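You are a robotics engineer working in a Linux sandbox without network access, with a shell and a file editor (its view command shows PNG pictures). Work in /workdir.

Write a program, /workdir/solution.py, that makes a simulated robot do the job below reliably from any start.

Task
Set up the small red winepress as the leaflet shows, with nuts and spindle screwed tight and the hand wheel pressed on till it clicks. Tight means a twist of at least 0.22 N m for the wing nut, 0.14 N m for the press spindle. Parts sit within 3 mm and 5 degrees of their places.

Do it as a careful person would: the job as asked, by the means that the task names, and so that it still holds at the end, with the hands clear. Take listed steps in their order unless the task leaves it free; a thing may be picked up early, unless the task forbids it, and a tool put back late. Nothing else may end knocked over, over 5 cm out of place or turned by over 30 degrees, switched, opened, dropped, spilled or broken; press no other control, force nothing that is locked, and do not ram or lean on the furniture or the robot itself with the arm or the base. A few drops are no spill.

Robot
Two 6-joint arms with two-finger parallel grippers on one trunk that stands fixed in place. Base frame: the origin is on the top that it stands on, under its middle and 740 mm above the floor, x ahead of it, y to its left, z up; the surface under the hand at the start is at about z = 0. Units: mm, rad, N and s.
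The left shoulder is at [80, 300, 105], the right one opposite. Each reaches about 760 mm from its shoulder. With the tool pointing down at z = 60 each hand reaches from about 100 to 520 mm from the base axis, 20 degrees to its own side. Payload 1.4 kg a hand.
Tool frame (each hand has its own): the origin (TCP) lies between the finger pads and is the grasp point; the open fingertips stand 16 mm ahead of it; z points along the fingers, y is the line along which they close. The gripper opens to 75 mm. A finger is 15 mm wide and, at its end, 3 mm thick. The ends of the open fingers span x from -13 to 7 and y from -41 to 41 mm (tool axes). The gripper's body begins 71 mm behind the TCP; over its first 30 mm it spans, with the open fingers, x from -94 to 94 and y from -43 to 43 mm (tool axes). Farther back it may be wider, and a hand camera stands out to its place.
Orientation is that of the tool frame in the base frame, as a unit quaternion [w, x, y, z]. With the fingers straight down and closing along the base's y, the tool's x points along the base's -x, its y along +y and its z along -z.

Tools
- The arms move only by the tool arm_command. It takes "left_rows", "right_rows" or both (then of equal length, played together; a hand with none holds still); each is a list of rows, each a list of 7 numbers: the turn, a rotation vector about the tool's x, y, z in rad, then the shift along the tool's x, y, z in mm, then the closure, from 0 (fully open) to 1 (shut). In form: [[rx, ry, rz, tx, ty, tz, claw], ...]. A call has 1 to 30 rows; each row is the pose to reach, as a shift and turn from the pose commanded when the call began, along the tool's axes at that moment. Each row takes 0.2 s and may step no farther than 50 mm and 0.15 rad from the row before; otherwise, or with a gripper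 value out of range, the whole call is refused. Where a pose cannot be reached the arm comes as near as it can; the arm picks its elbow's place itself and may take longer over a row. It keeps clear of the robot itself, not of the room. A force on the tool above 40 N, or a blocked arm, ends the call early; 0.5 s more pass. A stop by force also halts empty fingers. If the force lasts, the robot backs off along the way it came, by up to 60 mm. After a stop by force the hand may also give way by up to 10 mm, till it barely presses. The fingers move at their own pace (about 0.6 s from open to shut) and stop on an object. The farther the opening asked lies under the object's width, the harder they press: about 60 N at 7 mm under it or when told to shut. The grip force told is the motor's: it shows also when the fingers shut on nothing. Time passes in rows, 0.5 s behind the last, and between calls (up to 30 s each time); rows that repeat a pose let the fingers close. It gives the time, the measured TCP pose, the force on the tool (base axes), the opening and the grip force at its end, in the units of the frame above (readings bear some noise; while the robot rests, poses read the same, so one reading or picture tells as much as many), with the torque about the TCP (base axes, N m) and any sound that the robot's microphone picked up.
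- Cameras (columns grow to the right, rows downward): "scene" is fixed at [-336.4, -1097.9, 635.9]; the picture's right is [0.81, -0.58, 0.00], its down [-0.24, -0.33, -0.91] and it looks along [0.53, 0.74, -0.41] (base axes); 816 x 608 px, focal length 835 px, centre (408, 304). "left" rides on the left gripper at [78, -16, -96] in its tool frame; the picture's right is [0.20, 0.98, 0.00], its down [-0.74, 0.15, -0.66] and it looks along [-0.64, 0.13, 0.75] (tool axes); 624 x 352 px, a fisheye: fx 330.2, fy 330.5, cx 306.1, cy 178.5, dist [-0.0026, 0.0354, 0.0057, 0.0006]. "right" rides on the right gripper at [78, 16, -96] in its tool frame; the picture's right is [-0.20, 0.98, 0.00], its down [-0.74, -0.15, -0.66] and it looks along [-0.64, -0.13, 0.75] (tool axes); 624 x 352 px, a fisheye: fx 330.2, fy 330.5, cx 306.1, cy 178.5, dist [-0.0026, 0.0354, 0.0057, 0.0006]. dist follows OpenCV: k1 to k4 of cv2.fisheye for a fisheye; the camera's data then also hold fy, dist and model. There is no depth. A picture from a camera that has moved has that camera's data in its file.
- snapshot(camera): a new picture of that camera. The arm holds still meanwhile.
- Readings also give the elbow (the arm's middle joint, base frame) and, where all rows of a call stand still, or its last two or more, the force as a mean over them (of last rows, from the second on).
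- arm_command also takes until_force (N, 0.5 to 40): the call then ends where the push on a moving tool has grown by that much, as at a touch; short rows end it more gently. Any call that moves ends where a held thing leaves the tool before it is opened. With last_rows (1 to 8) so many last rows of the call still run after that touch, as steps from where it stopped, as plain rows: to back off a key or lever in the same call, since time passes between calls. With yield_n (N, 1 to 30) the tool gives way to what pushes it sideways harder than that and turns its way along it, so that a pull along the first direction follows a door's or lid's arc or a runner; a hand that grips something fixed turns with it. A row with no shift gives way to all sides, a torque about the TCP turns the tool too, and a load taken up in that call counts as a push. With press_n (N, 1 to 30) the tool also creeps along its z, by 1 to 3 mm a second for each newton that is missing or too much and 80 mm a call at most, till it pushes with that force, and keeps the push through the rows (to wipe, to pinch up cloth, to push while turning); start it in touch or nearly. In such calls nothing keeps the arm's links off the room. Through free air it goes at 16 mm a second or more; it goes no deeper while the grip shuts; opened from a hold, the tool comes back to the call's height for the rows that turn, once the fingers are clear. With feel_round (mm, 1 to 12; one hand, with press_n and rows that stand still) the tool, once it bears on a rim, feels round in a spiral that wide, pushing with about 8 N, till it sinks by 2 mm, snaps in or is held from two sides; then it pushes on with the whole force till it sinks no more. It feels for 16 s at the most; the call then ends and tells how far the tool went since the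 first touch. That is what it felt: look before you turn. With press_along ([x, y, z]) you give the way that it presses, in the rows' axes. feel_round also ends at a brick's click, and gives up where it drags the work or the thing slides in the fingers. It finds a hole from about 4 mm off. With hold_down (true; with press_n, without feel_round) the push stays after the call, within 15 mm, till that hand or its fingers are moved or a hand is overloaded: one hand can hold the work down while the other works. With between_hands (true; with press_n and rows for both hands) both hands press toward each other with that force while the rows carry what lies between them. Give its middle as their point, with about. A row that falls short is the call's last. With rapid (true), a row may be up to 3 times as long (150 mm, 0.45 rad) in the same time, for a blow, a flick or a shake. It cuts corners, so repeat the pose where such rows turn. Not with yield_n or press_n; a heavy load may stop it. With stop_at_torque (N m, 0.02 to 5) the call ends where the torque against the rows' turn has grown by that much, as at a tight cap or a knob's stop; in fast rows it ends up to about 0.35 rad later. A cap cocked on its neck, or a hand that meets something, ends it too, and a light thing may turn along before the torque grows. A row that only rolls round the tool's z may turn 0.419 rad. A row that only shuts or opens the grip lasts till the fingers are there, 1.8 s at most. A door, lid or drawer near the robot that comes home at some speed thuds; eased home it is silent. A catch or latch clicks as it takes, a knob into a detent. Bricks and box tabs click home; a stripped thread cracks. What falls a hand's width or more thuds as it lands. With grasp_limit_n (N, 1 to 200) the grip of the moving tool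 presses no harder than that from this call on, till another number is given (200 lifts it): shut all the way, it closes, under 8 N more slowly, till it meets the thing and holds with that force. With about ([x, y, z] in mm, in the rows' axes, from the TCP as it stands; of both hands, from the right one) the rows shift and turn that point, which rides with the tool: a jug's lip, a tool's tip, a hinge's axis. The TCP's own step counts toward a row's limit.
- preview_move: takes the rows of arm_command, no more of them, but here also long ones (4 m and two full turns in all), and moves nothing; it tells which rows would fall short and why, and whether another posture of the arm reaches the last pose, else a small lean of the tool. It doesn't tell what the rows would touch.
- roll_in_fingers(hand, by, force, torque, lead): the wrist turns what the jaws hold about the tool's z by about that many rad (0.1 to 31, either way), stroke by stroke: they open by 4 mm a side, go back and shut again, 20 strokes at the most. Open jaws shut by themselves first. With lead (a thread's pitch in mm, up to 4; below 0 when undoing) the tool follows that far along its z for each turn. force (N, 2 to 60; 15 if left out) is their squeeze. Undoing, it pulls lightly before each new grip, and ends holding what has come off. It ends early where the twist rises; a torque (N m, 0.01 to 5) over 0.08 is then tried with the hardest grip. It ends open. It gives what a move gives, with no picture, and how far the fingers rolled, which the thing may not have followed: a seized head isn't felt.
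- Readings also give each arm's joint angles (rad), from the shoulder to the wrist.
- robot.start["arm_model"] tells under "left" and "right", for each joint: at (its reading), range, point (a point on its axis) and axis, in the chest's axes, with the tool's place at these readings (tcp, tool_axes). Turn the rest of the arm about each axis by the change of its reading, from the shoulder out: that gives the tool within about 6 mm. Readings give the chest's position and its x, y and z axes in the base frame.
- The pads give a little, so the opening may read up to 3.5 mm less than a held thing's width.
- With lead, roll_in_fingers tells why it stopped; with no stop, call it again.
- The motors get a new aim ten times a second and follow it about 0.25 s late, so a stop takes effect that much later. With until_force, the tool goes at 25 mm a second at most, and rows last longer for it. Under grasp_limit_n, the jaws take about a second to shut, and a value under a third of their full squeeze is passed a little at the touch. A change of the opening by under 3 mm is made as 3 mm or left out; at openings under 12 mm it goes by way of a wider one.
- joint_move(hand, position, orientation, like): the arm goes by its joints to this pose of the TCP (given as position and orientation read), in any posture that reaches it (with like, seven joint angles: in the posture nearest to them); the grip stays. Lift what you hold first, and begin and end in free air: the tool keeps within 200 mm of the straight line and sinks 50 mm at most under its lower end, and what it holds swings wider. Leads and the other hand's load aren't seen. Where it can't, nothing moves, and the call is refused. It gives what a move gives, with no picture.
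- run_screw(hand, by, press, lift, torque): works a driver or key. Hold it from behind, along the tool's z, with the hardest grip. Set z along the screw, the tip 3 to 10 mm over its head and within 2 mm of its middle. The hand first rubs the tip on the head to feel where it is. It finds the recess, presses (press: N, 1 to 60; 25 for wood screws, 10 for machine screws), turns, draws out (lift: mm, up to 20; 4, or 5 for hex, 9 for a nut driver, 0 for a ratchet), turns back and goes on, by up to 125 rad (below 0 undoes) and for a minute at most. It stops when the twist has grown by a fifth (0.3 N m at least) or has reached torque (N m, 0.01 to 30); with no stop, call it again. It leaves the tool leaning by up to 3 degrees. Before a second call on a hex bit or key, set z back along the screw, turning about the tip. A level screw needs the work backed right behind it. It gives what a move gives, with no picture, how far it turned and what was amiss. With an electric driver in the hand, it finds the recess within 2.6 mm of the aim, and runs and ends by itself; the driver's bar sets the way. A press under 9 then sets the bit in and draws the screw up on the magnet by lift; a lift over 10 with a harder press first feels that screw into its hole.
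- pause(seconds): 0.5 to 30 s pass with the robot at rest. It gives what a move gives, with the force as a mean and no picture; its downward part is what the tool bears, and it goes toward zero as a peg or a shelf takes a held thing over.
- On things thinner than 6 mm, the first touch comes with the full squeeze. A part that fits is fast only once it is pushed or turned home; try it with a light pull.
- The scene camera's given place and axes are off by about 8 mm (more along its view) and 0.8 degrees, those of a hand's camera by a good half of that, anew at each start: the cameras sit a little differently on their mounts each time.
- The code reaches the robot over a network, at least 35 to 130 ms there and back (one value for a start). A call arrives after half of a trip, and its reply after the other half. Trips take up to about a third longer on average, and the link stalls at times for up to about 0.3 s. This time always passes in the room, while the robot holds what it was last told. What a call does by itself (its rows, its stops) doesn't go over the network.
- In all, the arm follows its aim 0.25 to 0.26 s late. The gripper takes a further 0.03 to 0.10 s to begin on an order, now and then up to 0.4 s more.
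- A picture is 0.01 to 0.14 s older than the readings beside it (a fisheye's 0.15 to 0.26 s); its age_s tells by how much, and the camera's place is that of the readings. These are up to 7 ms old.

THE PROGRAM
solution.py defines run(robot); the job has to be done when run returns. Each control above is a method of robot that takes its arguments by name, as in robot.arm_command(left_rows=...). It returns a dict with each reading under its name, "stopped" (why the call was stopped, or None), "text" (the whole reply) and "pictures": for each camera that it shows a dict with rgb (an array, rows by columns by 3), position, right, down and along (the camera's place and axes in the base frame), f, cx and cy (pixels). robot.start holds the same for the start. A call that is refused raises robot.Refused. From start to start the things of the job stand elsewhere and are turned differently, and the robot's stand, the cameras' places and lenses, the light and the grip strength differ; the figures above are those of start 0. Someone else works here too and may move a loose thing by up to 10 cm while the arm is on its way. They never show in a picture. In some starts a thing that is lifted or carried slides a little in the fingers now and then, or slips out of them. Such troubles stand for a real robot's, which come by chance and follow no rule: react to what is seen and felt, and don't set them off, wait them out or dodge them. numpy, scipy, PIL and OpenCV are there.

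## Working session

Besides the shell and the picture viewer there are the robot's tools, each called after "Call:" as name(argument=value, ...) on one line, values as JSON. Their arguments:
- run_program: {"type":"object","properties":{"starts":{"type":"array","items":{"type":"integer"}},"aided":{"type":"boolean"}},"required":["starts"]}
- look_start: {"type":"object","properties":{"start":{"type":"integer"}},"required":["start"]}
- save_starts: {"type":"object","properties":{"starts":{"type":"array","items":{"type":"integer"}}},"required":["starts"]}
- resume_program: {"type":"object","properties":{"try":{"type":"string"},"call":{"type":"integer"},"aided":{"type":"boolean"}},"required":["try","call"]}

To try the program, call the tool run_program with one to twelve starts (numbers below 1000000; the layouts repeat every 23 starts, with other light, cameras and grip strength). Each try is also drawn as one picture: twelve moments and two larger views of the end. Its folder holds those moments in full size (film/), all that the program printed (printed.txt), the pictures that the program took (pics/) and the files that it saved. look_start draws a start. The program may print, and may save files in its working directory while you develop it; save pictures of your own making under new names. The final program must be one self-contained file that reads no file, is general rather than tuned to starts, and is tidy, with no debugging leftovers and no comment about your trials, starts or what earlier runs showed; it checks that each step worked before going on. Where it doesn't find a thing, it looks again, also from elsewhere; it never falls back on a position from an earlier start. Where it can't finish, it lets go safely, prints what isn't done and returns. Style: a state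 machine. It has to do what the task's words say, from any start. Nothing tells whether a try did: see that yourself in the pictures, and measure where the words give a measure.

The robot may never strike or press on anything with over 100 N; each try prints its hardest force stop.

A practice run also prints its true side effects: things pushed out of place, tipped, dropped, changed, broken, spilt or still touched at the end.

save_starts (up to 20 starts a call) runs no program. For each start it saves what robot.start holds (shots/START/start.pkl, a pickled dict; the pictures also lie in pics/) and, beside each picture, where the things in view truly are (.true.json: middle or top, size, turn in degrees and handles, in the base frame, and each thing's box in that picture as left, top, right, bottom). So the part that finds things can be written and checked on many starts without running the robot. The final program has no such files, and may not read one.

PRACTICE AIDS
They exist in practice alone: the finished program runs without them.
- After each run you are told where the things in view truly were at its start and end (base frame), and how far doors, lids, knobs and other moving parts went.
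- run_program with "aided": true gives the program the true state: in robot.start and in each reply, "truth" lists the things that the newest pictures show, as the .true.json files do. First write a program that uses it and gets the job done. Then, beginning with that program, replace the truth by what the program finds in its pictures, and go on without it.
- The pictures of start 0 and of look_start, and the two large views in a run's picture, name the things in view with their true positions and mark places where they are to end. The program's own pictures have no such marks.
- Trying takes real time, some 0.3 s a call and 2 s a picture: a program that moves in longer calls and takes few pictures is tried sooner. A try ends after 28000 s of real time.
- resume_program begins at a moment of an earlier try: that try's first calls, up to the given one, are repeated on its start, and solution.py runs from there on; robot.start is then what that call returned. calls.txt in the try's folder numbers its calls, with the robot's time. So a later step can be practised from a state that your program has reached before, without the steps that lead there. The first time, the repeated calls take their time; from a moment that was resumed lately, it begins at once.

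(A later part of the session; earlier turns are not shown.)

```bash
cd /workdir; cat src/85_hands.py
```

```text
# ---------------------------------------------------------------------------
# What one hand does: taking, fitting, screwing, pressing and letting go
# ---------------------------------------------------------------------------

MOVED_ON_TABLE = np.array([5, 5, 0.2, 0.002, 0.002, 0.1])
LEANING = np.array([0, 0, 0, 0.04, 0.04, 0])
IN_HAND = np.array([0.8, 0.25, 0.8, 0.006, 0.008, 0.01])
SLID_IN_HAND = np.array([1, 1, 4, 0.015, 0.015, 0.02])
LET_GO = np.array([1, 1, 1, 0.015, 0.015, 0.025])
ON_THREAD = np.array([0.2, 0.2, 0.3, 0.003, 0.003, 0.03])
PLAY = np.array([0.3, 0.3, 0.05, 0.001, 0.001, 0.005])
ROW_STEP = np.array([1, 1, 1, 0.02, 0.02, 0.03, 0.4])
SPIRAL = [key(0, np.sqrt(k) * np.array([np.cos(2.4 * k), np.sin(2.4 * k)])) for k in range(10)]
SWING = 0.55
TABLE = types.SimpleNamespace(pose=np.eye(4))


def bearing(pose):
    return heading(pose[:3, 1]) - np.pi / 2


def convincing(thing):
    """The support that a picture has to give a thing; less for one that was found again after a miss."""
    return CONVINCING * 0.8 ** len(thing.missed_at)


class Hand(Pilot):
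    def __init__(self, scene, arm):
        super().__init__(scene, arm)
        self.hold = self.grasped = None
        self.tried = []

    def pinch(self, hold):
        return self.arm.pose @ inv(hold.pose) @ hold.pinch

    def move_to(self, pose, speed=8, free=True):
        self.arm.follow(within_limits(self.arm.straight(pose), 0.015), speed, free)

    def settle_at(self, pose, tolerance, point=ORIGIN, swing=1.0):
        """Works off what the friction has left between a point of the tool and where the pose wants it."""
        for _ in range(4):
            if norm((apply(self.arm.pose, point) - apply(pose, point)) * [1, 1, 0.5]) < tolerance:
                break
            self.arm.settle(within_limits(self.arm.tool.joints_for(pose), 0.015), point, swing)

    def try_posture(self, pose):
        """Travels to a pose. The posture is noted, so that a step that has to be redone is done differently."""
        self.tried.append(self.arm.tool.joints_for(pose))
        self.travel(self.tried[-1])

    def inspect(self, thing, doubt, instead=None, as_wanted=lambda: True):
        """Looks at a thing, also from elsewhere unless it shows as wanted, and tells whether it was seen."""
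        sights, seen = [], False
        while True:
            shown = self.scene.examine(self.arm, thing, doubt, instead=instead) > convincing(thing)
            if shown and as_wanted():
                return True
            sights.append(unit(thing.middle - self.arm.eye.pose[:3, 3]))
            seen, q = seen or shown, self.viewpoint(thing.middle, 190, 50, sights) if len(sights) < 3 else None
            if q is None:
                return seen
            self.travel(q)

    def look_round(self, point):
        """Pictures of the table round a point, from several sides."""
        pictures = []
        self.withdraw()
        self.arm.grip(FULL_OPENING)
        for pitch in (75, 60, 60):
            q = self.viewpoint(point, 290, pitch, [unit(point - picture.eye.pose[:3, 3]) for picture in pictures])
            if q is not None:
                self.travel(q)
                pictures.append(self.arm.still_picture())
        return pictures

    def look_everywhere(self):
        pictures = []
        for q, opening in zip(mirrored(SURVEY, self.arm.side), SURVEY_OPENINGS):
            if self.room(q[None], FULL_OPENING)[0] > WIDE - 6:
                self.arm.grip(opening)
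                self.travel(q)
                pictures.append(self.arm.still_picture())
        self.park()
        return pictures

    def approach(self, thing, twin, hold):
        """Goes down to a thing with open fingers, unless the pictures on the way show that it is gone."""
        arm = self.arm
        grasp = thing.pose @ twin @ hold.pose
        top = apply(thing.pose, thing.shape.ends.reshape(-1, 3))[:, 2].max()
        doubt, least = MOVED_ON_TABLE + LEANING * (thing.parent is not None), 0.77 * convincing(thing)
        arm.grip(hold.opening)
        self.try_posture(shift(z=top + 40 - grasp[2, 3]) @ grasp)
        if self.scene.examine(arm, thing, doubt) < least:
            return False
        self.move_to(shift(z=14) @ thing.pose @ twin @ hold.pose, 10)
        return self.scene.examine(arm, thing, doubt / 3) > least

    def take(self, thing, twin, hold):
        """Pinches a thing and lifts it, out of its seat the way it came; tells whether the pinch was good."""
        arm, part = self.arm, PARTS[thing.kind]
        pose, base = thing.pose @ twin, self.scene.one(part.base)
        lifts = part.entry[::-1, :3] @ base.pose[:3, :3].T if thing.parent is base else [part.lift * UP]
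        self.move_to(pose @ hold.pose, 5)
        self.settle_at(pose @ hold.pose, 1.6, FINGERTIP, 0.75)
        if hold.sink:
            rows = arm.tool.joints_for(descent(*-hold.sink * np.linspace(0, 1.5, 12).clip(0, 1)) @ pose @ hold.pose)
            arm.bear(rows, FINGERTIP, np.linspace(-1, 1.5, 12).clip(0), SWING * np.linspace(1, 0, 12))
        else:
            arm.relax()
        off = six_vector(inv(pose @ hold.pinch) @ self.pinch(hold))
        arm.grip(0, part.force)
        if not hold.fits(arm.opening):
            arm.grip(hold.opening)
            return False
        self.hold, arm.held, thing.missed_at = hold, thing, []
        thing.put(self.pinch(hold) @ inv(hold.pinch @ motion(off * [1, 0, 1, 0, 1, 0])), IN_HAND, arm.tool, self.pinch(hold))
        self.grasped = thing.local.value
        arm.friction.expect_load(part.weight, apply(thing.local.value, thing.shape.middle))
        for lifted in shift(*np.transpose(lifts)) @ arm.pose:
            self.move_to(lifted, 6)
        self.look_at_load()
        return True

    def has_load(self):
        return self.arm.opening > 2.5

    def look_at_load(self):
        if not self.has_load():
            raise Trouble(f"the {self.arm.held.kind} has slipped out of the fingers")
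        pinch = shift(*self.pinch(self.hold)[:3, 3])
        self.scene.examine(self.arm, self.arm.held, SLID_IN_HAND, pinch, self.arm.pose @ self.grasped)

    def tool_pose(self, pose):
        """Where the tool is when its load has this pose."""
        return pose @ inv(self.arm.held.local.value)

    def guide(self, berth, start, keys):
        """Aims the load from one key to the next; the soft arm yields to what it touches."""
        keys = np.r_[[start], keys]
        counts = (np.abs(np.diff(keys, axis=0)) / ROW_STEP).max(1).astype(int) + 1
        rows = [np.linspace(a, b, n + 1)[1:] for a, b, n in zip(keys, keys[1:], counts)]
        rows = np.concatenate(rows + [keys[-1:]] * 6)
        swings = SWING * np.minimum(1, np.arange(len(rows))[::-1] / 6)
        q = self.arm.tool.joints_for(self.tool_pose(berth.pose(rows)))
        self.arm.bear(q, self.arm.held.local.value[:3, 3], rows[:, 6], swings)

    def line_up(self, berth, place):
        thing = self.arm.held
        self.move_to(self.tool_pose(berth.pose(place)), 4)
        berth.base.loosen(PLAY)
        self.look_at_load()
        if not self.hold.fits(self.arm.opening):
            raise Trouble(f"the {thing.kind} has turned in the fingers")
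        self.settle_at(self.tool_pose(berth.pose(place)), 0.8, thing.local.value[:3, 3])

    def try_seat(self, berth, aim):
        """One try to get the load from above its seat to where it is let go."""
        thing = self.arm.held
        part = PARTS[thing.kind]
        last = part.entry[-1] + aim
        self.line_up(berth, last)
        if len(part.catch):
            self.guide(berth, last, part.catch + aim)
            if berth.offset(thing)[1] > part.caught:
                return False
            aim = key(0, berth.place(thing)[:2])
            last = part.catch[-1] + aim
        self.guide(berth, last, part.home + aim)
        aside, above, _ = berth.offset(thing)
        return above < part.deep and (part.stride > 0 or aside < 1.1)

    def insert(self, berth):
        """Carries the load to its seat and tries, aiming a little differently each time, till it is in."""
        arm, part = self.arm, PARTS[self.arm.held.kind]
        self.try_posture(self.tool_pose(berth.pose(part.entry[0])))
        self.look_at_load()
        for place in part.entry[1:-1]:
            self.move_to(self.tool_pose(berth.pose(place)), 6)
        for aim in SPIRAL:
            if self.try_seat(berth, aim * part.stride):
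                return
            arm.relax()
            self.move_to(shift(z=max(2, part.entry[-1, 2] - berth.offset(arm.held)[1])) @ arm.pose, 4, False)
        for place in part.entry[-2::-1]:
            self.move_to(self.tool_pose(berth.pose(place)), 6)
        raise Trouble(f"the {arm.held.kind} doesn't go into its seat")

    def set_down(self, spot):
        arm, thing = self.arm, self.arm.held
        self.try_posture(self.tool_pose(shift(z=18) @ spot))
        self.look_at_load()
        self.move_to(self.tool_pose(shift(z=4) @ spot), 4, False)
        place = shift(*spot[:3, 3])
        self.guide(Berth(TABLE, place, inv(place) @ spot), key(4), [key(-1), key(-1, down=0.5)])
        self.let_go(None)
        thing.put(shift(*(thing.pose - spot)[:2, 3]) @ spot, ON_TABLE)

    def let_go(self, parent):
        arm, thing = self.arm, self.arm.held
        arm.friction.expect_load(0.0)
        arm.relax()
        thing.put(thing.pose, LET_GO, parent)
        arm.held = None
        arm.grip(min(FULL_OPENING, arm.opening + 9))

    def drag(self, thing, hooked, pull):
        """Draws a thing over the table with the shut fingertips."""
        arm, before = self.arm, thing.middle
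        arm.grip(0, 10)
        self.try_posture(shift(z=25) @ hooked)
        self.scene.examine(arm, thing, MOVED_ON_TABLE)
        hooked = shift(*(thing.middle - before)[:2]) @ hooked
        self.move_to(hooked, 5)
        self.settle_at(hooked, 2, FINGER_EDGE)
        self.move_to(shift(*pull + 8 * unit(pull)) @ hooked, 6, False)
        arm.relax()
        self.move_to(shift(*25 * UP - 6 * unit(pull)) @ arm.pose, 6, False)
        thing.put(shift(*pull) @ thing.pose, ON_TABLE)

    def press(self, wheel, thumb):
        """Presses two fingertips on the wheel's web, harder and harder, till it has clicked and sinks no more."""
        arm = self.arm
        arm.grip(THUMB_OPENING)
        self.travel(arm.tool.joints_for(shift(*apply(wheel.pose, (WEB_TOP + 14) * UP)) @ thumb))
        self.scene.examine(arm, wheel, LET_GO)
        pose = shift(*apply(wheel.pose, WEB_TOP * UP)) @ thumb
        self.move_to(shift(z=8) @ pose, 4)
        self.settle_at(shift(z=8) @ pose, 1, FINGER_EDGE)
        self.move_to(shift(z=-2) @ pose, 3, False)
        rows, forces = np.tile(arm.tool.joints_for(shift(z=-2) @ pose), (5, 1)), np.zeros(5)
        for force in CLICK_FORCES:
            forces, height = np.linspace(forces[-1], force, 6)[1:], arm.pose[2, 3]
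            arm.bear(rows, FINGER_EDGE, forces)
            if arm.clicked and force > 25 and height - arm.pose[2, 3] < 2 or norm((arm.pose - pose)[:2, 3]) > 8:
                break
        arm.bear(rows, FINGER_EDGE, np.linspace(forces[-1], 0, 5))
        self.move_to(shift(z=16) @ pose, 6, False)


class Screwing:
    """Turns a part on its thread, stroke by stroke, between the bearings `high` and `low`."""

    def __init__(self, thing, hand, grips, low, high):
        self.thing, self.hand, self.arm, self.thread = thing, hand, hand.arm, THREADS[thing.kind]
        self.grips, self.low, self.high = grips, low, high
        self.grip, self.strokes, self.snug, self.mark = None, 0, False, self.thread.tight

    axis = property(lambda self: shift(*self.thing.pose[:3, 3]))
    bearing = property(lambda self: self.low + (bearing(self.arm.pose) - self.low + 0.6) % (2 * np.pi) - 0.6)

    def take_hold(self):
        """Goes back round the part with open fingers, and pinches it as far back as it allows."""
        arm, hand, thread = self.arm, self.hand, self.thread
        period = 2 * np.pi / len(thread.twins)
        yaw = heading(self.thing.pose[:, 0])
        starts = [self.high - (self.high - yaw - (pinch.azimuth - 90) * DEG) % period for pinch in thread.pinches]
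        grip, start = int(np.argmax(starts)), max(starts)
        arm.grip(thread.opening)
        arm.fix_aim()
        if self.grip is None:
            hand.travel(arm.tool.joints_for(shift(z=20) @ self.axis @ turn(2, start) @ self.grips[grip]))
        else:
            part = np.linspace(0, 1, 12)[1:]
            way = turn(2, self.bearing + part * (start - self.bearing)) @ between(*self.grips[[self.grip, grip]], part)
            arm.follow(arm.tool.joints_for(self.axis @ way), 42)
        if self.grip is None or self.strokes % 3 == 0 or self.snug:
            hand.scene.examine(arm, self.thing, 3 * ON_THREAD)
        pose = self.axis @ turn(2, start) @ self.grips[grip]
        if norm((arm.pose - pose)[:3, 3]) > 5:
            hand.move_to(pose, 5)
        hand.settle_at(pose, 2.2)
        arm.relax()
        arm.grip(0, thread.force)
        self.grip, self.strokes = grip, self.strokes + 1
        if not max(0.5, thread.pinches[grip].width - 6) < arm.opening < thread.pinches[grip].width + 4:
            raise Trouble(f"the fingers closed to {arm.opening:.0f} mm on the {self.thing.kind}")
        self.held_at, self.held = self.bearing, (arm.pose, self.thing.pose)

    def screwed(self, angles):
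        """The motion of the part when it is turned on from where it was pinched."""
        origin = self.held[1][:3, 3]
        return shift(z=-angles * self.thread.lead / (2 * np.pi)) @ about(origin, turn(2, -angles))

    def postures(self, angles):
        return self.arm.tool.joints_for(self.screwed(angles) @ self.held[0])

    def turn_through(self, rows, **options):
        try:
            self.arm.send(self.arm.lead_for(np.r_[rows, rows[-1:]]), **options)
        finally:
            self.thing.put(self.screwed(self.held_at - self.bearing) @ self.held[1], ON_THREAD, self.thing.parent)

    def run_down(self):
        """A whole stroke, unless the part comes snug on the way."""
        rows = paced(self.postures(np.linspace(0, self.held_at - self.low, 30)), 33)
        try:
            self.turn_through(rows, stop_at_torque=self.thread.snug)
        except Trouble:
            if "torque" not in str(self.arm.reply["stopped"]):
                raise
            self.snug = True
        self.snug |= self.arm.twist > self.thread.snug

    def tighten(self):
        """Turns on in small steps, and tells whether the twist has reached its mark.

        The mark has a reserve over the twist that is asked for, part of which is given up if the grip keeps slipping.
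        """
        arm, opening, twists = self.arm, self.arm.opening, [0.0]
        for angle in np.arange(self.held_at - self.bearing, self.held_at - self.low + 0.05, 4 * DEG)[1:]:
            self.turn_through(self.postures(angle - np.array([2, 0]) * DEG))
            twists.append(arm.twist)
            if twists[-1] > self.mark * (1 if twists[-2] > 0.7 * self.mark else 1.5):
                return True
            if abs(arm.opening - opening) > 2:
                break
        if len(twists) > 1:
            self.snug = max(twists) > 0.6 * self.thread.snug
        if max(twists) > 0.7 * self.mark:
            self.mark = max(0.94 * self.mark, 0.8 * self.thread.tight)
        return False

    def let_go(self):
        self.arm.relax()
        self.arm.grip(self.thread.opening)
        self.arm.fix_aim()
        self.hand.withdraw()
```

```bash
cd /workdir; cat src/90_job.py
```

```text
# ---------------------------------------------------------------------------
# The job, as a state machine
# ---------------------------------------------------------------------------

PATIENCE = 12
MOST_STROKES = 70
FASTENED = ("nut", "spindle", "wheel")


class State(enum.Enum):
    SURVEY = "survey"
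    CHOOSE = "choose"
    SEARCH = "search"
    DRAG = "drag"
    FETCH = "fetch"
    SET_DOWN = "set_down"
    INSERT = "insert"
    CHECK = "check"
    GRIP_THREAD = "grip_thread"
    RUN_DOWN = "run_down"
    TIGHTEN = "tighten"
    CLICK = "click"
    ADVANCE = "advance"
    REVIEW = "review"
    RECOVER = "recover"
    FINISH = "finish"
    DONE = "done"


class Job:
    """Each state is a method that does its work, checks it and returns the next state."""

    def __init__(self, robot):
        self.scene = Scene(robot)
        self.hands = [Hand(self.scene, arm) for arm in self.scene.arms]
        self.planner = Planner(self.scene, self.hands)
        self.todo = {kind: list(part.seats) for kind, part in PARTS.items()}
        self.kind = self.seat = self.thing = self.hand = self.plan = self.berth = self.screwing = None
        self.setbacks = 0

    def run(self):
        state = State.SURVEY
        while state is not State.DONE:
            state = self.step(state)
        left = [kind for kind, seats in self.todo.items() if seats]
        print("Not done: " + ", ".join(left) + "." if left else "The winepress is set up.")

    def step(self, state):
        self.scene.searching = state is State.SEARCH
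        try:
            return getattr(self, state.value)()
        except Trouble as trouble:
            print(f"{state.name}: {trouble}")
            return self.setback(State.RECOVER)

    def use(self, hand):
        """Makes a hand the working one, with the other out of its way."""
        self.hand = next(other for other in self.hands if other is not hand)
        self.hand.park()
        self.hand = hand

    def setback(self, state):
        """Goes on to a state, unless the present step has had too many setbacks."""
        self.setbacks += 1
        return state if self.setbacks <= PATIENCE else State.FINISH if self.setbacks <= PATIENCE + 4 else State.DONE

    def miss(self):
        """The thing isn't where it was taken to be; a stave may have been moved with its rack."""
        thing = self.thing
        self.hand.withdraw()
        thing.missed_at.append(thing.middle)
        if thing.parent is self.scene.one("rack") and len(thing.missed_at) == 1:
            thing = thing.parent
            thing.missed_at.append(thing.middle)
        thing.found = False
        return self.setback(State.SEARCH)

    def survey(self):
        self.scene.take_stock()
        return State.CHOOSE if self.scene.press.known else self.setback(State.SURVEY)

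    def choose(self):
        self.kind = next((kind for kind, seats in self.todo.items() if seats), None)
        if self.kind is None:
            return State.REVIEW
        loose = [thing for thing in self.scene.all(self.kind) if not thing.seated]
        found = [thing for thing in loose if thing.known]
        self.thing = (found or loose)[0]
        if not found:
            return self.setback(State.SEARCH)
        seats = self.todo[self.kind]
        misplaced = [thing for thing in found if thing.parent is self.scene.one(PARTS[self.kind].base)]
        if not misplaced:
            seats.insert(0, seats.pop(self.planner.hardest(self.thing, seats)))
        self.seat, self.plan = seats[0], self.planner.plan(misplaced or found, seats[0])
        return State.FETCH if self.plan else self.setback(State.DRAG)

    def search(self):
        """Looks round the place where the thing was last, and then over the whole table."""
        thing = self.thing.parent if self.thing.found else self.thing
        least = 0.4 if thing.parent else 0.15
        if thing.missed_at:
            place = thing.missed_at[-1] * [1, 1, 0]
            self.use(min(self.hands, key=lambda hand: norm(place - hand.arm.base)))
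            top = TopView(self.hand.look_round(place), place[:2] + [[-200], [200]])
            self.scene.locate(thing, top, RESTS[thing.kind], least + 0.1)
        if not thing.found and not (thing.parent and len(thing.missed_at) < 3):
            self.use(self.hands[0])
            top = TopView([picture for hand in self.hands for picture in hand.look_everywhere()], AREA)
            self.scene.locate(thing, top, RESTS[thing.kind], least)
        if thing.parent:
            thing.found = True
            return State.CHECK if thing.seated else State.CHOOSE
        thing.seated = False
        self.setbacks += 0 if thing.found else 2
        return State.CHOOSE

    def drag(self):
        drag = self.planner.drag(self.thing)
        if drag is None:
            print(f"The {self.kind} is out of reach.")
            return State.FINISH
        self.use(drag[0])
        self.hand.drag(self.thing, *drag[1:])
        return self.miss()

    def fetch(self):
        plan = self.plan
        self.thing, self.berth = plan.thing, None
        self.use(plan.hand)
        if not (self.hand.approach(plan.thing, plan.twin, plan.hold) and self.hand.take(plan.thing, plan.twin, plan.hold)):
            return self.miss()
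        return State.INSERT if plan.spot is None else State.SET_DOWN

    def set_down(self):
        """Lays the load on the table. What doesn't stand there may roll, and is looked for anew."""
        spot = self.planner.spot_for_load(self.hand) if self.plan.spot is None else self.plan.spot
        self.plan.spot = self.berth = None
        self.hand.set_down(spot)
        self.hand.withdraw()
        standing = spot[2, 2] > 0.9 and self.hand.inspect(self.thing, MOVED_ON_TABLE)
        return self.setback(State.CHOOSE) if standing else self.miss()

    def insert(self):
        self.berth = self.planner.berth_for_load(self.hand, self.seat)
        if self.berth is None:
            return State.SET_DOWN
        self.hand.insert(self.berth)
        self.hand.let_go(self.berth.base)
        self.thing.seated = True
        for stave in self.scene.all("stave") if self.kind == "hoop" else ():
            stave.loosen(PARTS["stave"].play, stave.pose)
        return State.CHECK

    def sits_well(self):
        part = PARTS[self.kind]
        aside, above, lean = self.berth.offset(self.thing)
        highest = part.deep + 1 if self.kind in FASTENED else 3
        return aside < part.near + 0.25 * self.setbacks and above < highest and lean < 5 * DEG

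    def seated_pose(self):
        return self.berth.on_axis(self.thing) if self.kind in FASTENED else self.berth.pose(key(0))

    def check(self):
        """Looks whether the part that was let go sits as it should."""
        thing, part = self.thing, PARTS[self.kind]
        self.hand.withdraw()
        if not self.hand.inspect(thing, 2 * LET_GO, self.seated_pose(), self.sits_well):
            return self.miss()
        if not self.sits_well():
            thing.seated = False
            aside, above, lean = self.berth.offset(thing)
            raise Trouble(f"the {self.kind} is {aside:.1f} mm beside its seat, {above:.1f} mm above it "
                          f"and leans by {lean / DEG:.0f} degrees")
        if part.stride:
            thing.put(self.seated_pose(), part.play, self.berth.base, self.seated_pose())
        self.screwing = None
        return State.GRIP_THREAD if self.kind in THREADS else State.CLICK if self.kind in FASTENED else State.ADVANCE

    def grip_thread(self):
        if self.screwing is None:
            self.screwing = Screwing(self.thing, *self.planner.window(self.thing))
            self.use(self.screwing.hand)
        if self.screwing.strokes > MOST_STROKES:
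            self.screwing.let_go()
            return State.FINISH
        self.screwing.take_hold()
        return State.TIGHTEN if self.screwing.snug else State.RUN_DOWN

    def run_down(self):
        self.screwing.run_down()
        if self.screwing.snug:
            return State.TIGHTEN
        self.hand.arm.relax()
        return State.GRIP_THREAD

    def tighten(self):
        if not self.screwing.tighten():
            self.hand.arm.relax()
            return State.GRIP_THREAD
        self.screwing.let_go()
        self.hand.inspect(self.thing, 3 * ON_THREAD)
        return State.ADVANCE

    def click(self):
        hand, thumb = self.planner.thumb(self.thing)
        self.use(hand)
        hand.press(self.thing, thumb)
        hand.inspect(self.thing, 2 * LET_GO, self.berth.pose(key(0)))
        if not any(arm.clicked for arm in self.scene.arms) or self.berth.offset(self.thing)[1] > 2.2 + self.setbacks:
            raise Trouble("the wheel hasn't clicked home")
        return State.ADVANCE

    def advance(self):
        self.todo[self.kind].pop(0)
        self.thing.missed_at = []
        self.setbacks, self.thing = 0, None
        for hand in self.hands:
            hand.tried, hand.arm.clicked = [], False
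        return State.CHOOSE

    def review(self):
        """The beaker is the one part that nothing holds in place, so it gets a last look."""
        self.kind, self.thing = "beaker", self.scene.one("beaker")
        self.berth = Berth(self.scene.press, PARTS["beaker"].seats[0], np.eye(4))
        self.use(min(self.hands, key=lambda hand: norm(self.thing.middle - hand.arm.base)))
        seen = self.hand.inspect(self.thing, 2 * LET_GO, self.berth.pose(key(0)), self.sits_well)
        if not seen or self.berth.offset(self.thing)[0] > 2.8:
            self.todo["beaker"] = [self.berth.seat]
            return State.CHECK
        return State.FINISH

    def recover(self):
        """Gets the working hand clear after a trouble, and goes back to the step that has to be redone."""
        if self.hand is None:
            return State.SURVEY
        hand, arm, thing = self.hand, self.hand.arm, self.thing
        if arm.held:
            part = PARTS[self.kind]
            aside, above, _ = self.berth.offset(thing) if self.berth else (np.inf, np.inf, 0)
            if hand.has_load() and aside < 5 and above < part.caught:
                thing.seated = True
            elif not hand.has_load():
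                thing.seated = aside < 15 and above < part.entry[0, 2] + 10
            if thing.seated or not hand.has_load():
                hand.let_go(self.berth.base if thing.seated else None)
                if not thing.seated:
                    return self.miss()
        elif arm.claw == 1:
            arm.grip(arm.opening + 15)
        if self.berth:
            self.berth.base.loosen(5 * PLAY)
        hand.withdraw()
        arm.fix_aim()
        if arm.held:
            return State.INSERT if self.setbacks % 2 and hand.hold.fits(arm.opening) else State.SET_DOWN
        return State.CHECK if thing and thing.seated else State.CHOOSE

    def finish(self):
        """Lays down what is still held and takes the hands clear."""
        for self.hand in self.hands if self.scene.bench else ():
            arm = self.hand.arm
            arm.fix_aim()
            if arm.held and self.hand.has_load():
                self.hand.set_down(self.planner.spot_for_load(self.hand))
            elif arm.claw == 1:
                arm.held = None
                arm.grip(arm.opening + 15)
            self.hand.park()
        return State.DONE


def run(robot):
    Job(robot).run()
```

```bash
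cd /workdir; cat src/78_parts.py src/70_scene.py
```

```text
# ---------------------------------------------------------------------------
# How each part is held, where it goes and how it gets there
# ---------------------------------------------------------------------------

def spins(count):
    return turn(2, np.arange(count) * 2 * np.pi / count)


def key(z, xy=(0, 0), twist=0, down=0):
    """A pose relative to a seat (mm, degrees), with the force that the hand presses down with there (N)."""
    return np.array([*xy, z, 0, 0, twist * DEG, down], float)


def feel(rim, depth, twist=0, down=1.5):
    """Comes down on a rim without a push, and then presses on into it, turning to and fro."""
    return [key(rim - 1), key(rim - 2, twist=twist, down=down), key(rim - depth, twist=-twist, down=down)]


class Pinch(typing.NamedTuple):
    """The fingers close on a point of a part along `azimuth`, turned by `tilt` about the part's x axis.

    The point lies `depth` ahead of the TCP. For a pinch that only just holds, the fingertips `sink` on to the table.
    The part's `width` there may be off by `leeway`; the fingers come to it `margin` wider. A pinch that is second
    best has a `cost`.
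    """
    point: tuple
    azimuth: float
    width: float
    depth: float
    tilt: float = 0
    sink: float = 0
    leeway: float = 3
    margin: float = 15
    cost: float = 0


class Hold:
    """A pinch, with the tool pitched about the line along which the fingers close."""

    def __init__(self, pinch, pitch, fit_to_seat=False):
        self.pinch = (shift(*pinch.point) @ turn(0, pinch.tilt * DEG) @ turn(2, (pinch.azimuth - 90) * DEG)
                      @ turn(1, np.pi - pitch))
        self.pose, self.pitch, self.fit_to_seat = self.pinch @ shift(z=-pinch.depth), pitch, fit_to_seat
        self.width, self.sink, self.leeway = pinch.width, pinch.sink, pinch.leeway
        self.opening = min(FULL_OPENING, pinch.width + pinch.margin - pinch.sink)
        self.cost = norm(np.array(pinch.point[:2])) / 70 + pinch.cost

    def fits(self, opening):
        return self.width - 3 - self.leeway < opening < self.width + self.leeway


class Part:
    """One step of the leaflet.

    `seats` lie in the frame of `base`. The part looks the same after each of the `twins` and fits its
    seat after each of the `turns`. `entry` leads through free air to just above the seat or its rim.
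    `catch` finds the way past that rim, to below the height `caught`, with aims `stride` apart. `home`
    leads on to below the height `deep`, where the part is let go. The tool pitches by up to `pitch`
    degrees at the seat; the `spare` pinches serve only to move the part on the table. Once in, the part
    can shift by about `play` mm and lean by about `lean` rad; it has to be seen within `near` mm of its seat.
    """

    def __init__(self, base, seats, twins, pinches, weight, entry, home, catch=(), caught=2.2, deep=2.2, stride=0.0,
                 turns=None, spare=(), pitch=70, force=200, lift=16, play=0.4, lean=0.003, near=4.0):
        self.base, self.seats, self.weight, self.force, self.lift = base, seats, weight, force, lift
        self.play, self.near = np.array([play, play, 0.4, lean, lean, 0.03]), near
        self.caught, self.deep, self.stride = caught, deep, stride
        self.twins, self.turns = twins, twins if turns is None else turns
        self.entry, self.catch, self.home = (np.reshape(keys, (-1, 7)) for keys in (entry, catch, home))
        self.course = np.r_[self.entry, self.catch[-1:], self.home[-1:]]
        self.course[:, 2] = self.course[:, 2].clip(0)
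        self.holds = [Hold(pinch, angle * DEG, pinch in pinches and abs(angle) <= pitch)
                      for pinch in (*pinches, *spare) for angle in span(130, 5)]


class Thread:
    """How a screwed part is turned: the pinches to take it by, and the twist at which it is surely tight."""

    def __init__(self, lead, twins, pinches, opening, force, snug, tight):
        self.lead, self.twins, self.pinches, self.opening, self.force = lead, twins, pinches, opening, force
        self.snug, self.tight = snug, tight


class Berth:
    """A seat, with the turn in which a part goes into it."""

    def __init__(self, base, seat, turned):
        self.base, self.seat, self.turned = base, seat, turned

    frame = property(lambda self: self.base.pose @ self.seat)

    def pose(self, keys):
        return self.frame @ motion(keys[..., :6]) @ self.turned

    def place(self, thing):
        """A thing's pose as a key."""
        return np.r_[six_vector(inv(self.frame) @ thing.pose @ inv(self.turned)), 0]

    def offset(self, thing):
        """How far a thing is beside its seat and above it (mm), and how far it leans (rad)."""
        T = inv(self.frame) @ thing.pose
        return norm(T[:2, 3]), T[2, 3], angle_between(T[:3, 2], UP)

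    def on_axis(self, thing):
        """The pose of a thing that stands straight over its seat, at the height and turn that it has."""
        T = inv(self.frame) @ thing.pose
        return self.frame @ shift(z=T[2, 3]) @ turn(2, heading(T[:, 0]))


ROUND = spins(24)
STUD_RIM = STUD_TOP - SHOULDER_Z
PLUNGER_SEAT = PLATE_TOP + PARCEL_HEIGHT + 1
SPINDLE_SEAT = PLUNGER_SEAT + PLUNGER_HEIGHT - SHOULDER_Z
SPINDLE_RIM = YOKE_HEIGHT - SPINDLE_SEAT
PARTS = {
    "beaker": Part("press", [shift(*BEAKER_SPOT, SPOT_TOP)], ROUND, [Pinch((0, 0, 28), 0, 53, 10)], weight=0.9, force=20,
                   entry=[key(12, (-11, -11)), key(2, (-11, -11)), key(2)], home=[key(0)], near=1.9),
    "ring": Part("press", [shift(z=TRAY_FLOOR)], spins(8), [Pinch((47.3, 0, 15), azimuth, 18.6, 10) for azimuth in (0, 180)],
                 weight=3.7, entry=[key(16), key(7)], home=[*feel(4, 3, 2), key(-1, down=1.5)], stride=0.8),
    "parcel": Part("press", [shift(z=PLATE_TOP)], ROUND, [Pinch((0, 0, 23), 0, 58, 10)], weight=0.7, force=4,
                   entry=[key(26), key(4)], home=[key(0)], near=1.9),
    "stave": Part("ring", spins(8) @ shift(x=SLOT_RADIUS), spins(2),
                  [Pinch((0, 0, 78), 0, 12, 8), Pinch((0, 0, 78), 90, 26, 11), Pinch((0, 0, 78), 90, 26, 14.5, cost=2)],
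                  weight=0.17, lift=28, entry=[key(33), key(25.5)], catch=feel(RING_HEIGHT, 6, down=2), caught=19, stride=1.6,
                  home=[key(3, down=1.5)], deep=15, lean=0.015),
    "hoop": Part("ring", [shift(z=STAVE_LENGTH - HOOP_SKIRT)], spins(8),
                 [Pinch((50.4, 0, 14.5), azimuth, 15, 11) for azimuth in (0, 180)], weight=2.2, entry=[key(24), key(16.5)],
                 catch=feel(HOOP_SKIRT, 4, 2, 1), caught=11.5, stride=0.8, home=[key(6)], deep=9.5, play=1.2, near=2.7),
    "plunger": Part("press", [shift(z=PLUNGER_SEAT)], ROUND, [Pinch((0, 0, 57), 0, 27.8, 10)], weight=1.0,
                    entry=[key(63), key(30), key(5)], home=[key(0.5)], deep=3, near=1.9),
    "yoke": Part("press", [shift(z=SHOULDER_Z) @ turn(2, np.pi / 2)], spins(2),
                 [Pinch((x, 0, 9), 90, 27.8, 11) for x in (0, -35, 35, -70, 70)], weight=3.9, entry=[key(34), key(29.5)],
                 catch=feel(STUD_RIM, 6, 1), caught=22.5, stride=0.8, home=[key(0, down=2)], deep=10),
    "nut": Part("press", shift(y=np.array([-POST_Y, POST_Y]), z=SHOULDER_Z + YOKE_HEIGHT), spins(2),
                [Pinch((0, 0, 15), 0, 37.6, 12, margin=24), Pinch((0, 0, 15), 0, 37.6, 17.5, sink=4, cost=4)],
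                spare=[Pinch((0, 0, 10.9), azimuth, 18, 12, tilt=90, leeway=7, margin=20) for azimuth in (90, -90)],
                weight=0.2, turns=ROUND, pitch=115, entry=[key(21), key(15)], catch=feel(STUD_RIM - YOKE_HEIGHT, 4, 4),
                caught=10.4, stride=0.8, home=[key(7, twist=-15, down=1.5)], deep=10.4),
    "spindle": Part("yoke", [shift(z=SPINDLE_SEAT)], spins(2), [Pinch((0, 0, 56.5), 0, 29, 10)], turns=ROUND, pitch=115,
                    spare=[Pinch((0, 0, 8), 0, 13.5, 13), Pinch((0, 0, 28), 0, 13.5, 12)], weight=1.3,
                    entry=[key(SPINDLE_RIM + 9), key(SPINDLE_RIM + 3.5)], catch=feel(SPINDLE_RIM, 5, 4),
                    caught=SPINDLE_RIM - 1.4, stride=0.8, home=[key(SPINDLE_RIM - 6, twist=-15, down=1.5)],
                    deep=SPINDLE_RIM - 1.4),
    "wheel": Part("spindle", [shift(z=HEX_TOP)], ROUND, [Pinch((0, 0, 8), 0, 58, 12)], weight=0.7, entry=[key(22), key(16.5)],
                  catch=feel(PEG_TOP - HEX_TOP - 1, 5, 4), caught=11, stride=0.8, home=[key(2, down=3)], deep=11),
}
THREADS = {
    "nut": Thread(1.25, spins(2), [Pinch((0, 0, 16), 0, 37.6, 11), Pinch((-13, 0, 17), 90, 3.4, 12)],
                  opening=56, force=200, snug=0.22, tight=0.36),
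    "spindle": Thread(2.5, spins(72), [Pinch((0, 0, 56.5), 90, 28, 10)], opening=46, force=38, snug=0.18, tight=0.32),
}
# ---------------------------------------------------------------------------
# The scene: both arms and all things, kept up to date from pictures
# ---------------------------------------------------------------------------

# Postures of the left arm (mirrored for the right) whose pictures cover its side of the table.
SURVEY = np.array([
    [1.3, -0.15, 1.5, 1.4, 0.7, -1.9], [1.1, 0.2, 1.35, 1.3, 0.95, -1.85], [1.05, -0.35, 1.85, 1.4, 0.95, -1.85],
    [0.05, -0.1, 1.55, 1.25, 0.8, -1.8], [-0.35, 0.1, 1.25, 1.3, 0.45, -1.8], [-0.2, -0.4, 1.55, 1.45, 0, 0],
    [-0.35, -0.2, 1.55, 1.45, -0.8, 1.85], [0.25, -0.1, 1.65, 1.3, -0.85, 1.8], [-0.3, -0.55, 1.85, 1.45, -0.9, 1.8]])
SURVEY_OPENINGS = (75, 15, 45, 15, 15, 75, 15, 30, 15)
PARK = np.array([0.6, -0.5, 1.6, 1.35, 0, 0])
FINDING_ORDER = ("press", "ring", "hoop", "yoke", "rack", "block", "plunger", "wheel", "beaker", "parcel", "spindle", "nut")
ON_TABLE = np.array([1, 1, 0.02, 2e-4, 2e-4, 0.02])
USUAL_SUPPORT = {"parcel": 0.35, "spindle": 0.56, "beaker": 0.63, "nut": 0.66}
CONVINCING, DOUBTFUL = 0.62, 0.45
COARSE_TO_FINE = ((12, 5), (8, 2.5), (4, 1.3), (3, 0.8))


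def mirrored(q, side):
    return q * [side, 1, 1, 1, side, side]


class Sighting:
    """A shape that is fixed to a frame, as one picture shows it."""

    def __init__(self, picture, frame, shape, screens, reach, offset=np.eye(4)):
        self.picture, self.frame, self.offset = picture, frame, offset
        self.edges = Edges(picture, shape, self.pose, screens, reach)

    @property
    def pose(self):
        return inv(self.picture.eye.pose) @ self.frame.pose @ self.offset

    def term(self, blur):
        T, G = self.frame.relative(self.picture.eye)
        return (adjoint(inv(self.offset)) @ G, *self.edges.pull(T @ self.offset, blur))


class Scene:
    def __init__(self, robot):
        self.belief = Belief()
        self.arms = [Arm(robot, self.belief, hand) for hand in ("left", "right")]
        counts = dict.fromkeys(SHAPES, 1) | {"stave": 8, "nut": 2}
        self.things = [Thing(self.belief, kind) for kind, count in counts.items() for _ in range(count)]
        self.press, self.bench, self.searching = self.one("press"), None, False
        for stave, place in zip(self.all("stave"), RACK_PLACES):
            stave.put(place, [0.4, 0.4, 0.1, 0.002, 0.002, 0.01], self.one("rack"))

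    def all(self, kind):
        return [thing for thing in self.things if thing.kind == kind]

    def one(self, kind):
        return self.all(kind)[0]

    def fit(self, sightings, schedule):
        """Updates the belief from the sightings that `sightings(reach)` makes, coarse to fine."""
        def rounds():
            for reach, blur in schedule:
                seen = [sighting for sighting in sightings(reach) if sighting.edges.count > 3]
                for _ in range(3):
                    yield [sighting.term(blur) for sighting in seen]
        self.belief.update(rounds())

    def sightings(self, pictures, things, reach):
        known = [thing for thing in self.things if thing.known]
        poses = np.array([thing.pose for thing in known])
        for picture in pictures:
            seen = inv(picture.eye.pose) @ poses
            middles = np.array([apply(T, thing.shape.middle) for T, thing in zip(seen, known)])
            cones = np.arcsin(np.minimum(1, [thing.shape.radius for thing in known] / norm(middles)))
            for k, thing in enumerate(known):
                if thing in things and angle_between(middles[k], UP) < 1.0 + cones[k]:
                    near = np.flatnonzero(angle_between(middles, middles[k]) < cones + cones[k])
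                    screens = [apply(seen[j], known[j].shape.triangles) for j in near if j != k]
                    yield Sighting(picture, thing, thing.shape, [picture.gripper] + screens, reach)

    def finger_sightings(self, pictures, reach):
        for picture, side in itertools.product(pictures, (1, -1)):
            others = np.r_[GRIPPER_BODY.triangles, THICK_FINGERS[-side].triangles - [0, side * picture.opening / 2, 0]]
            screens = [apply(inv(picture.eye.local.value), others)]
            yield Sighting(picture, picture.eye.parent, FINGERS[side], screens, reach, shift(y=side * picture.opening / 2))

    def survey(self):
        """Takes pictures from above with both hands. Each keeps the arm's slack at its moment."""
        for arm in self.arms:
            arm.fix_aim()
            part = np.linspace(0, 1, 9)[1:]
            lean = turn(2, arm.q[0]) @ turn(1, -0.55 * part) @ turn(2, -arm.q[0])
            lift = shift(z=(270 - arm.pose[2, 3]) * part) @ about(arm.pose[:3, 3], lean) @ arm.pose
            arm.follow(np.r_[arm.tool.joints_for(lift), [mirrored(PARK, arm.side)]])
        pictures = []
        for arm in self.arms:
            for q, opening in zip(mirrored(SURVEY, arm.side), SURVEY_OPENINGS):
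                arm.claw = 1 - opening / FULL_OPENING
                arm.follow(np.linspace(arm.q, q, 30))
                tool = Tool(arm.tool.parent, arm.side, arm.tool.errors, self.belief.add(np.zeros(6), SLACK), arm.q)
                pictures.append(arm.snapshot(Frame(self.belief, tool, arm.eye.local)))
            arm.follow(np.linspace(arm.q, mirrored(PARK, arm.side), 30))
        return pictures

    def find_mount(self, arm, pictures):
        """Tries the camera all round its given place, and keeps the place from which the fingers fit best."""
        seen = list(self.finger_sightings([picture for picture in pictures if picture.wood is arm.wood], 30))
        moves = shift(*lattice(span(8, 1), span(8, 1), span(12, 2)).T)
        scores = sum(sighting.edges.agreement(inv(moves) @ sighting.pose, 2).sum(1) for sighting in seen)
        arm.eye.local.value = arm.eye.local.value @ moves[scores.argmax()]

    def calibrate(self, pictures):
        """Finds the arms' errors from the fingers, from shared features and from the table's plane."""
        for arm in self.arms:
            self.find_mount(arm, pictures)
        self.fit(lambda reach: self.finger_sightings(pictures, reach), COARSE_TO_FINE[1:])
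        for picture in pictures:
            picture.place_gripper()
        features = {picture: picture.features() for picture in pictures}
        overlaps = [Overlap(a, b, features) for a, b in itertools.combinations(pictures, 2)]
        overlaps = [overlap for overlap in overlaps if overlap.rays.shape[1] >= 8]
        self.belief.update([overlap.term(blur) for overlap in overlaps] for blur in (30, 20, 12, 8, 5, 3, 2, 1, 1))
        table = table_plane(pictures)
        for arm in self.arms:
            arm.tool.parent.local.value = inv(table) @ arm.tool.parent.pose
        ahead = level_grid((120, -150), (500, 150), 10).reshape(-1, 3)
        for arm in self.arms:
            own = [(picture, apply(inv(picture.eye.pose), ahead)) for picture in pictures if picture.wood is arm.wood]
            seen = [picture.tints_at(points[picture.shows(points, [picture.gripper])]) for picture, points in own]
            arm.wood[:] = np.median(np.concatenate(seen), 0)
        return overlaps

    def take_stock(self):
        """Surveys the table, calibrates both arms and finds the things."""
        lasting = len(self.belief.unknowns)
        pictures = self.survey()
        overlaps = self.calibrate(pictures)
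        top = TopView(pictures, AREA)
        self.bench = Bench(top)
        sheet = find_leaflet(np.concatenate([overlap.points() for overlap in overlaps]))
        if sheet is not None:
            self.one("leaflet").put(sheet, ON_TABLE * [2, 2, 1, 1, 1, 0.5])
        for kind in FINDING_ORDER:
            for thing in self.all(kind):
                self.locate(thing, top, RESTS[kind][:1], 0.15)
        self.fit(lambda reach: self.sightings(pictures, self.parts(), reach), COARSE_TO_FINE[2:])
        self.belief.drop_after(lasting)

    def parts(self):
        return [thing for thing in self.things if thing.known and thing.kind != "leaflet"]

    def support(self, picture, thing):
        """How well the picture bears out a thing's outline, against what is usual; 0 if it hardly shows it."""
        for sighting in self.sightings([picture], [thing], 3):
            if sighting.edges.count > 12:
                return sighting.edges.agreement(sighting.pose, 0.9).mean() / USUAL_SUPPORT.get(thing.kind, 0.72)
        return 0.0

    def examine(self, arm, thing, doubt, frame=None, instead=None):
        """Fits the scene to a new picture and tells how well it bears the thing out.

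        The fit is tried with the thing as it was, shifted by `doubt` and at `instead`; if none of these
        convinces, also with the arm farther off. A thing that no fit finds is left as it was.
        """
        picture, eye = arm.snapshot(), arm.eye.pose[:3, 3]
        near = [other for other in self.parts() if other is thing or norm(other.middle - eye) < 200 + other.shape.radius]
        before = self.belief.save()

        def attempt(scale, handicap, pose=None, wide=False):
            self.belief.restore(before)
            if pose is not None:
                thing.local.value = thing.local.value @ inv(thing.pose) @ pose
            thing.loosen(scale * doubt, frame)
            self.belief.loosen(arm.tool.slack, 3 * SLACK * wide)
            thing.root.loosen(3 * ON_TABLE * (wide and thing.root is not thing))
            self.fit(lambda reach: self.sightings([picture], near, reach), ((26, 10),) * wide + COARSE_TO_FINE)
            support = self.support(picture, thing)
            return support - handicap, support, self.belief.save()

        outcomes = [attempt(0.1, 0), attempt(1, 0.1)] + ([] if instead is None else [attempt(0.3, -0.03, instead)])
        if max(outcome[1] for outcome in outcomes) < CONVINCING + 0.15:
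            outcomes += [attempt(0.1, 0.1, instead, True), attempt(2.5, 0.15, None, True)]
        _, support, state = max(outcomes, key=lambda outcome: outcome[0])
        self.belief.restore(state if support > DOUBTFUL else before)
        if support <= DOUBTFUL:
            near = [other for other in near if other is not thing]
            self.fit(lambda reach: self.sightings([picture], near, reach), COARSE_TO_FINE)
        return support

    def locate(self, thing, top, rests, least_merit):
        """Looks for a thing wherever the table is free."""
        thing.found = False
        staves = [stave.local.value for stave in self.all("stave") if stave.parent is thing and stave.found]
        shape = make_rack(staves) if thing.kind == "rack" else thing.shape
        grid = top.grid + 4 * UP
        allowed = self.bench.inset(grid) > (-70 if thing.missed_at else -30)
        allowed &= np.minimum(self.distance(grid, 10), STAND.distance(grid)) > 3
        guesses = [Guess(thing.kind, shape, pose, top.pictures) for rest in rests
                   for pose in top.candidates(thing.kind, shape, *rest, allowed, 3 if shape.radius > 50 else 8)]
        guesses = [guess for guess in guesses if self.distance(apply(guess.pose, shape.skin), 0).min() > -5]

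        def merit(guess):
            return guess.merit - 0.08 * sum(norm(guess.middle - place) < 10 for place in thing.missed_at)

        best = max(guesses, key=merit, default=None)
        if best and merit(best) > least_merit:
            reverse = Guess(thing.kind, shape, about(best.middle, turn(2, np.pi)) @ best.pose, top.pictures)
            thing.put(max(best, reverse, key=merit).pose, 2 * ON_TABLE)
            self.bench.take_in(apply(thing.pose, shape.skin))

    def distance(self, points, enough, but=()):
        """The distance of points from the things, exact up to `enough`."""
        nearest = np.full(points.shape[:-1], float(enough))
        solids = [(thing.shape, thing.pose) for thing in self.things if thing.known and thing not in but]
        for shape, pose in solids:
            offsets = points - apply(pose, shape.middle)
            near = np.einsum("...i,...i", offsets, offsets) < (shape.radius + enough) ** 2
            if near.any():
                nearest[near] = np.minimum(nearest[near], shape.distance(apply(inv(pose), points[near])))
        return nearest
```

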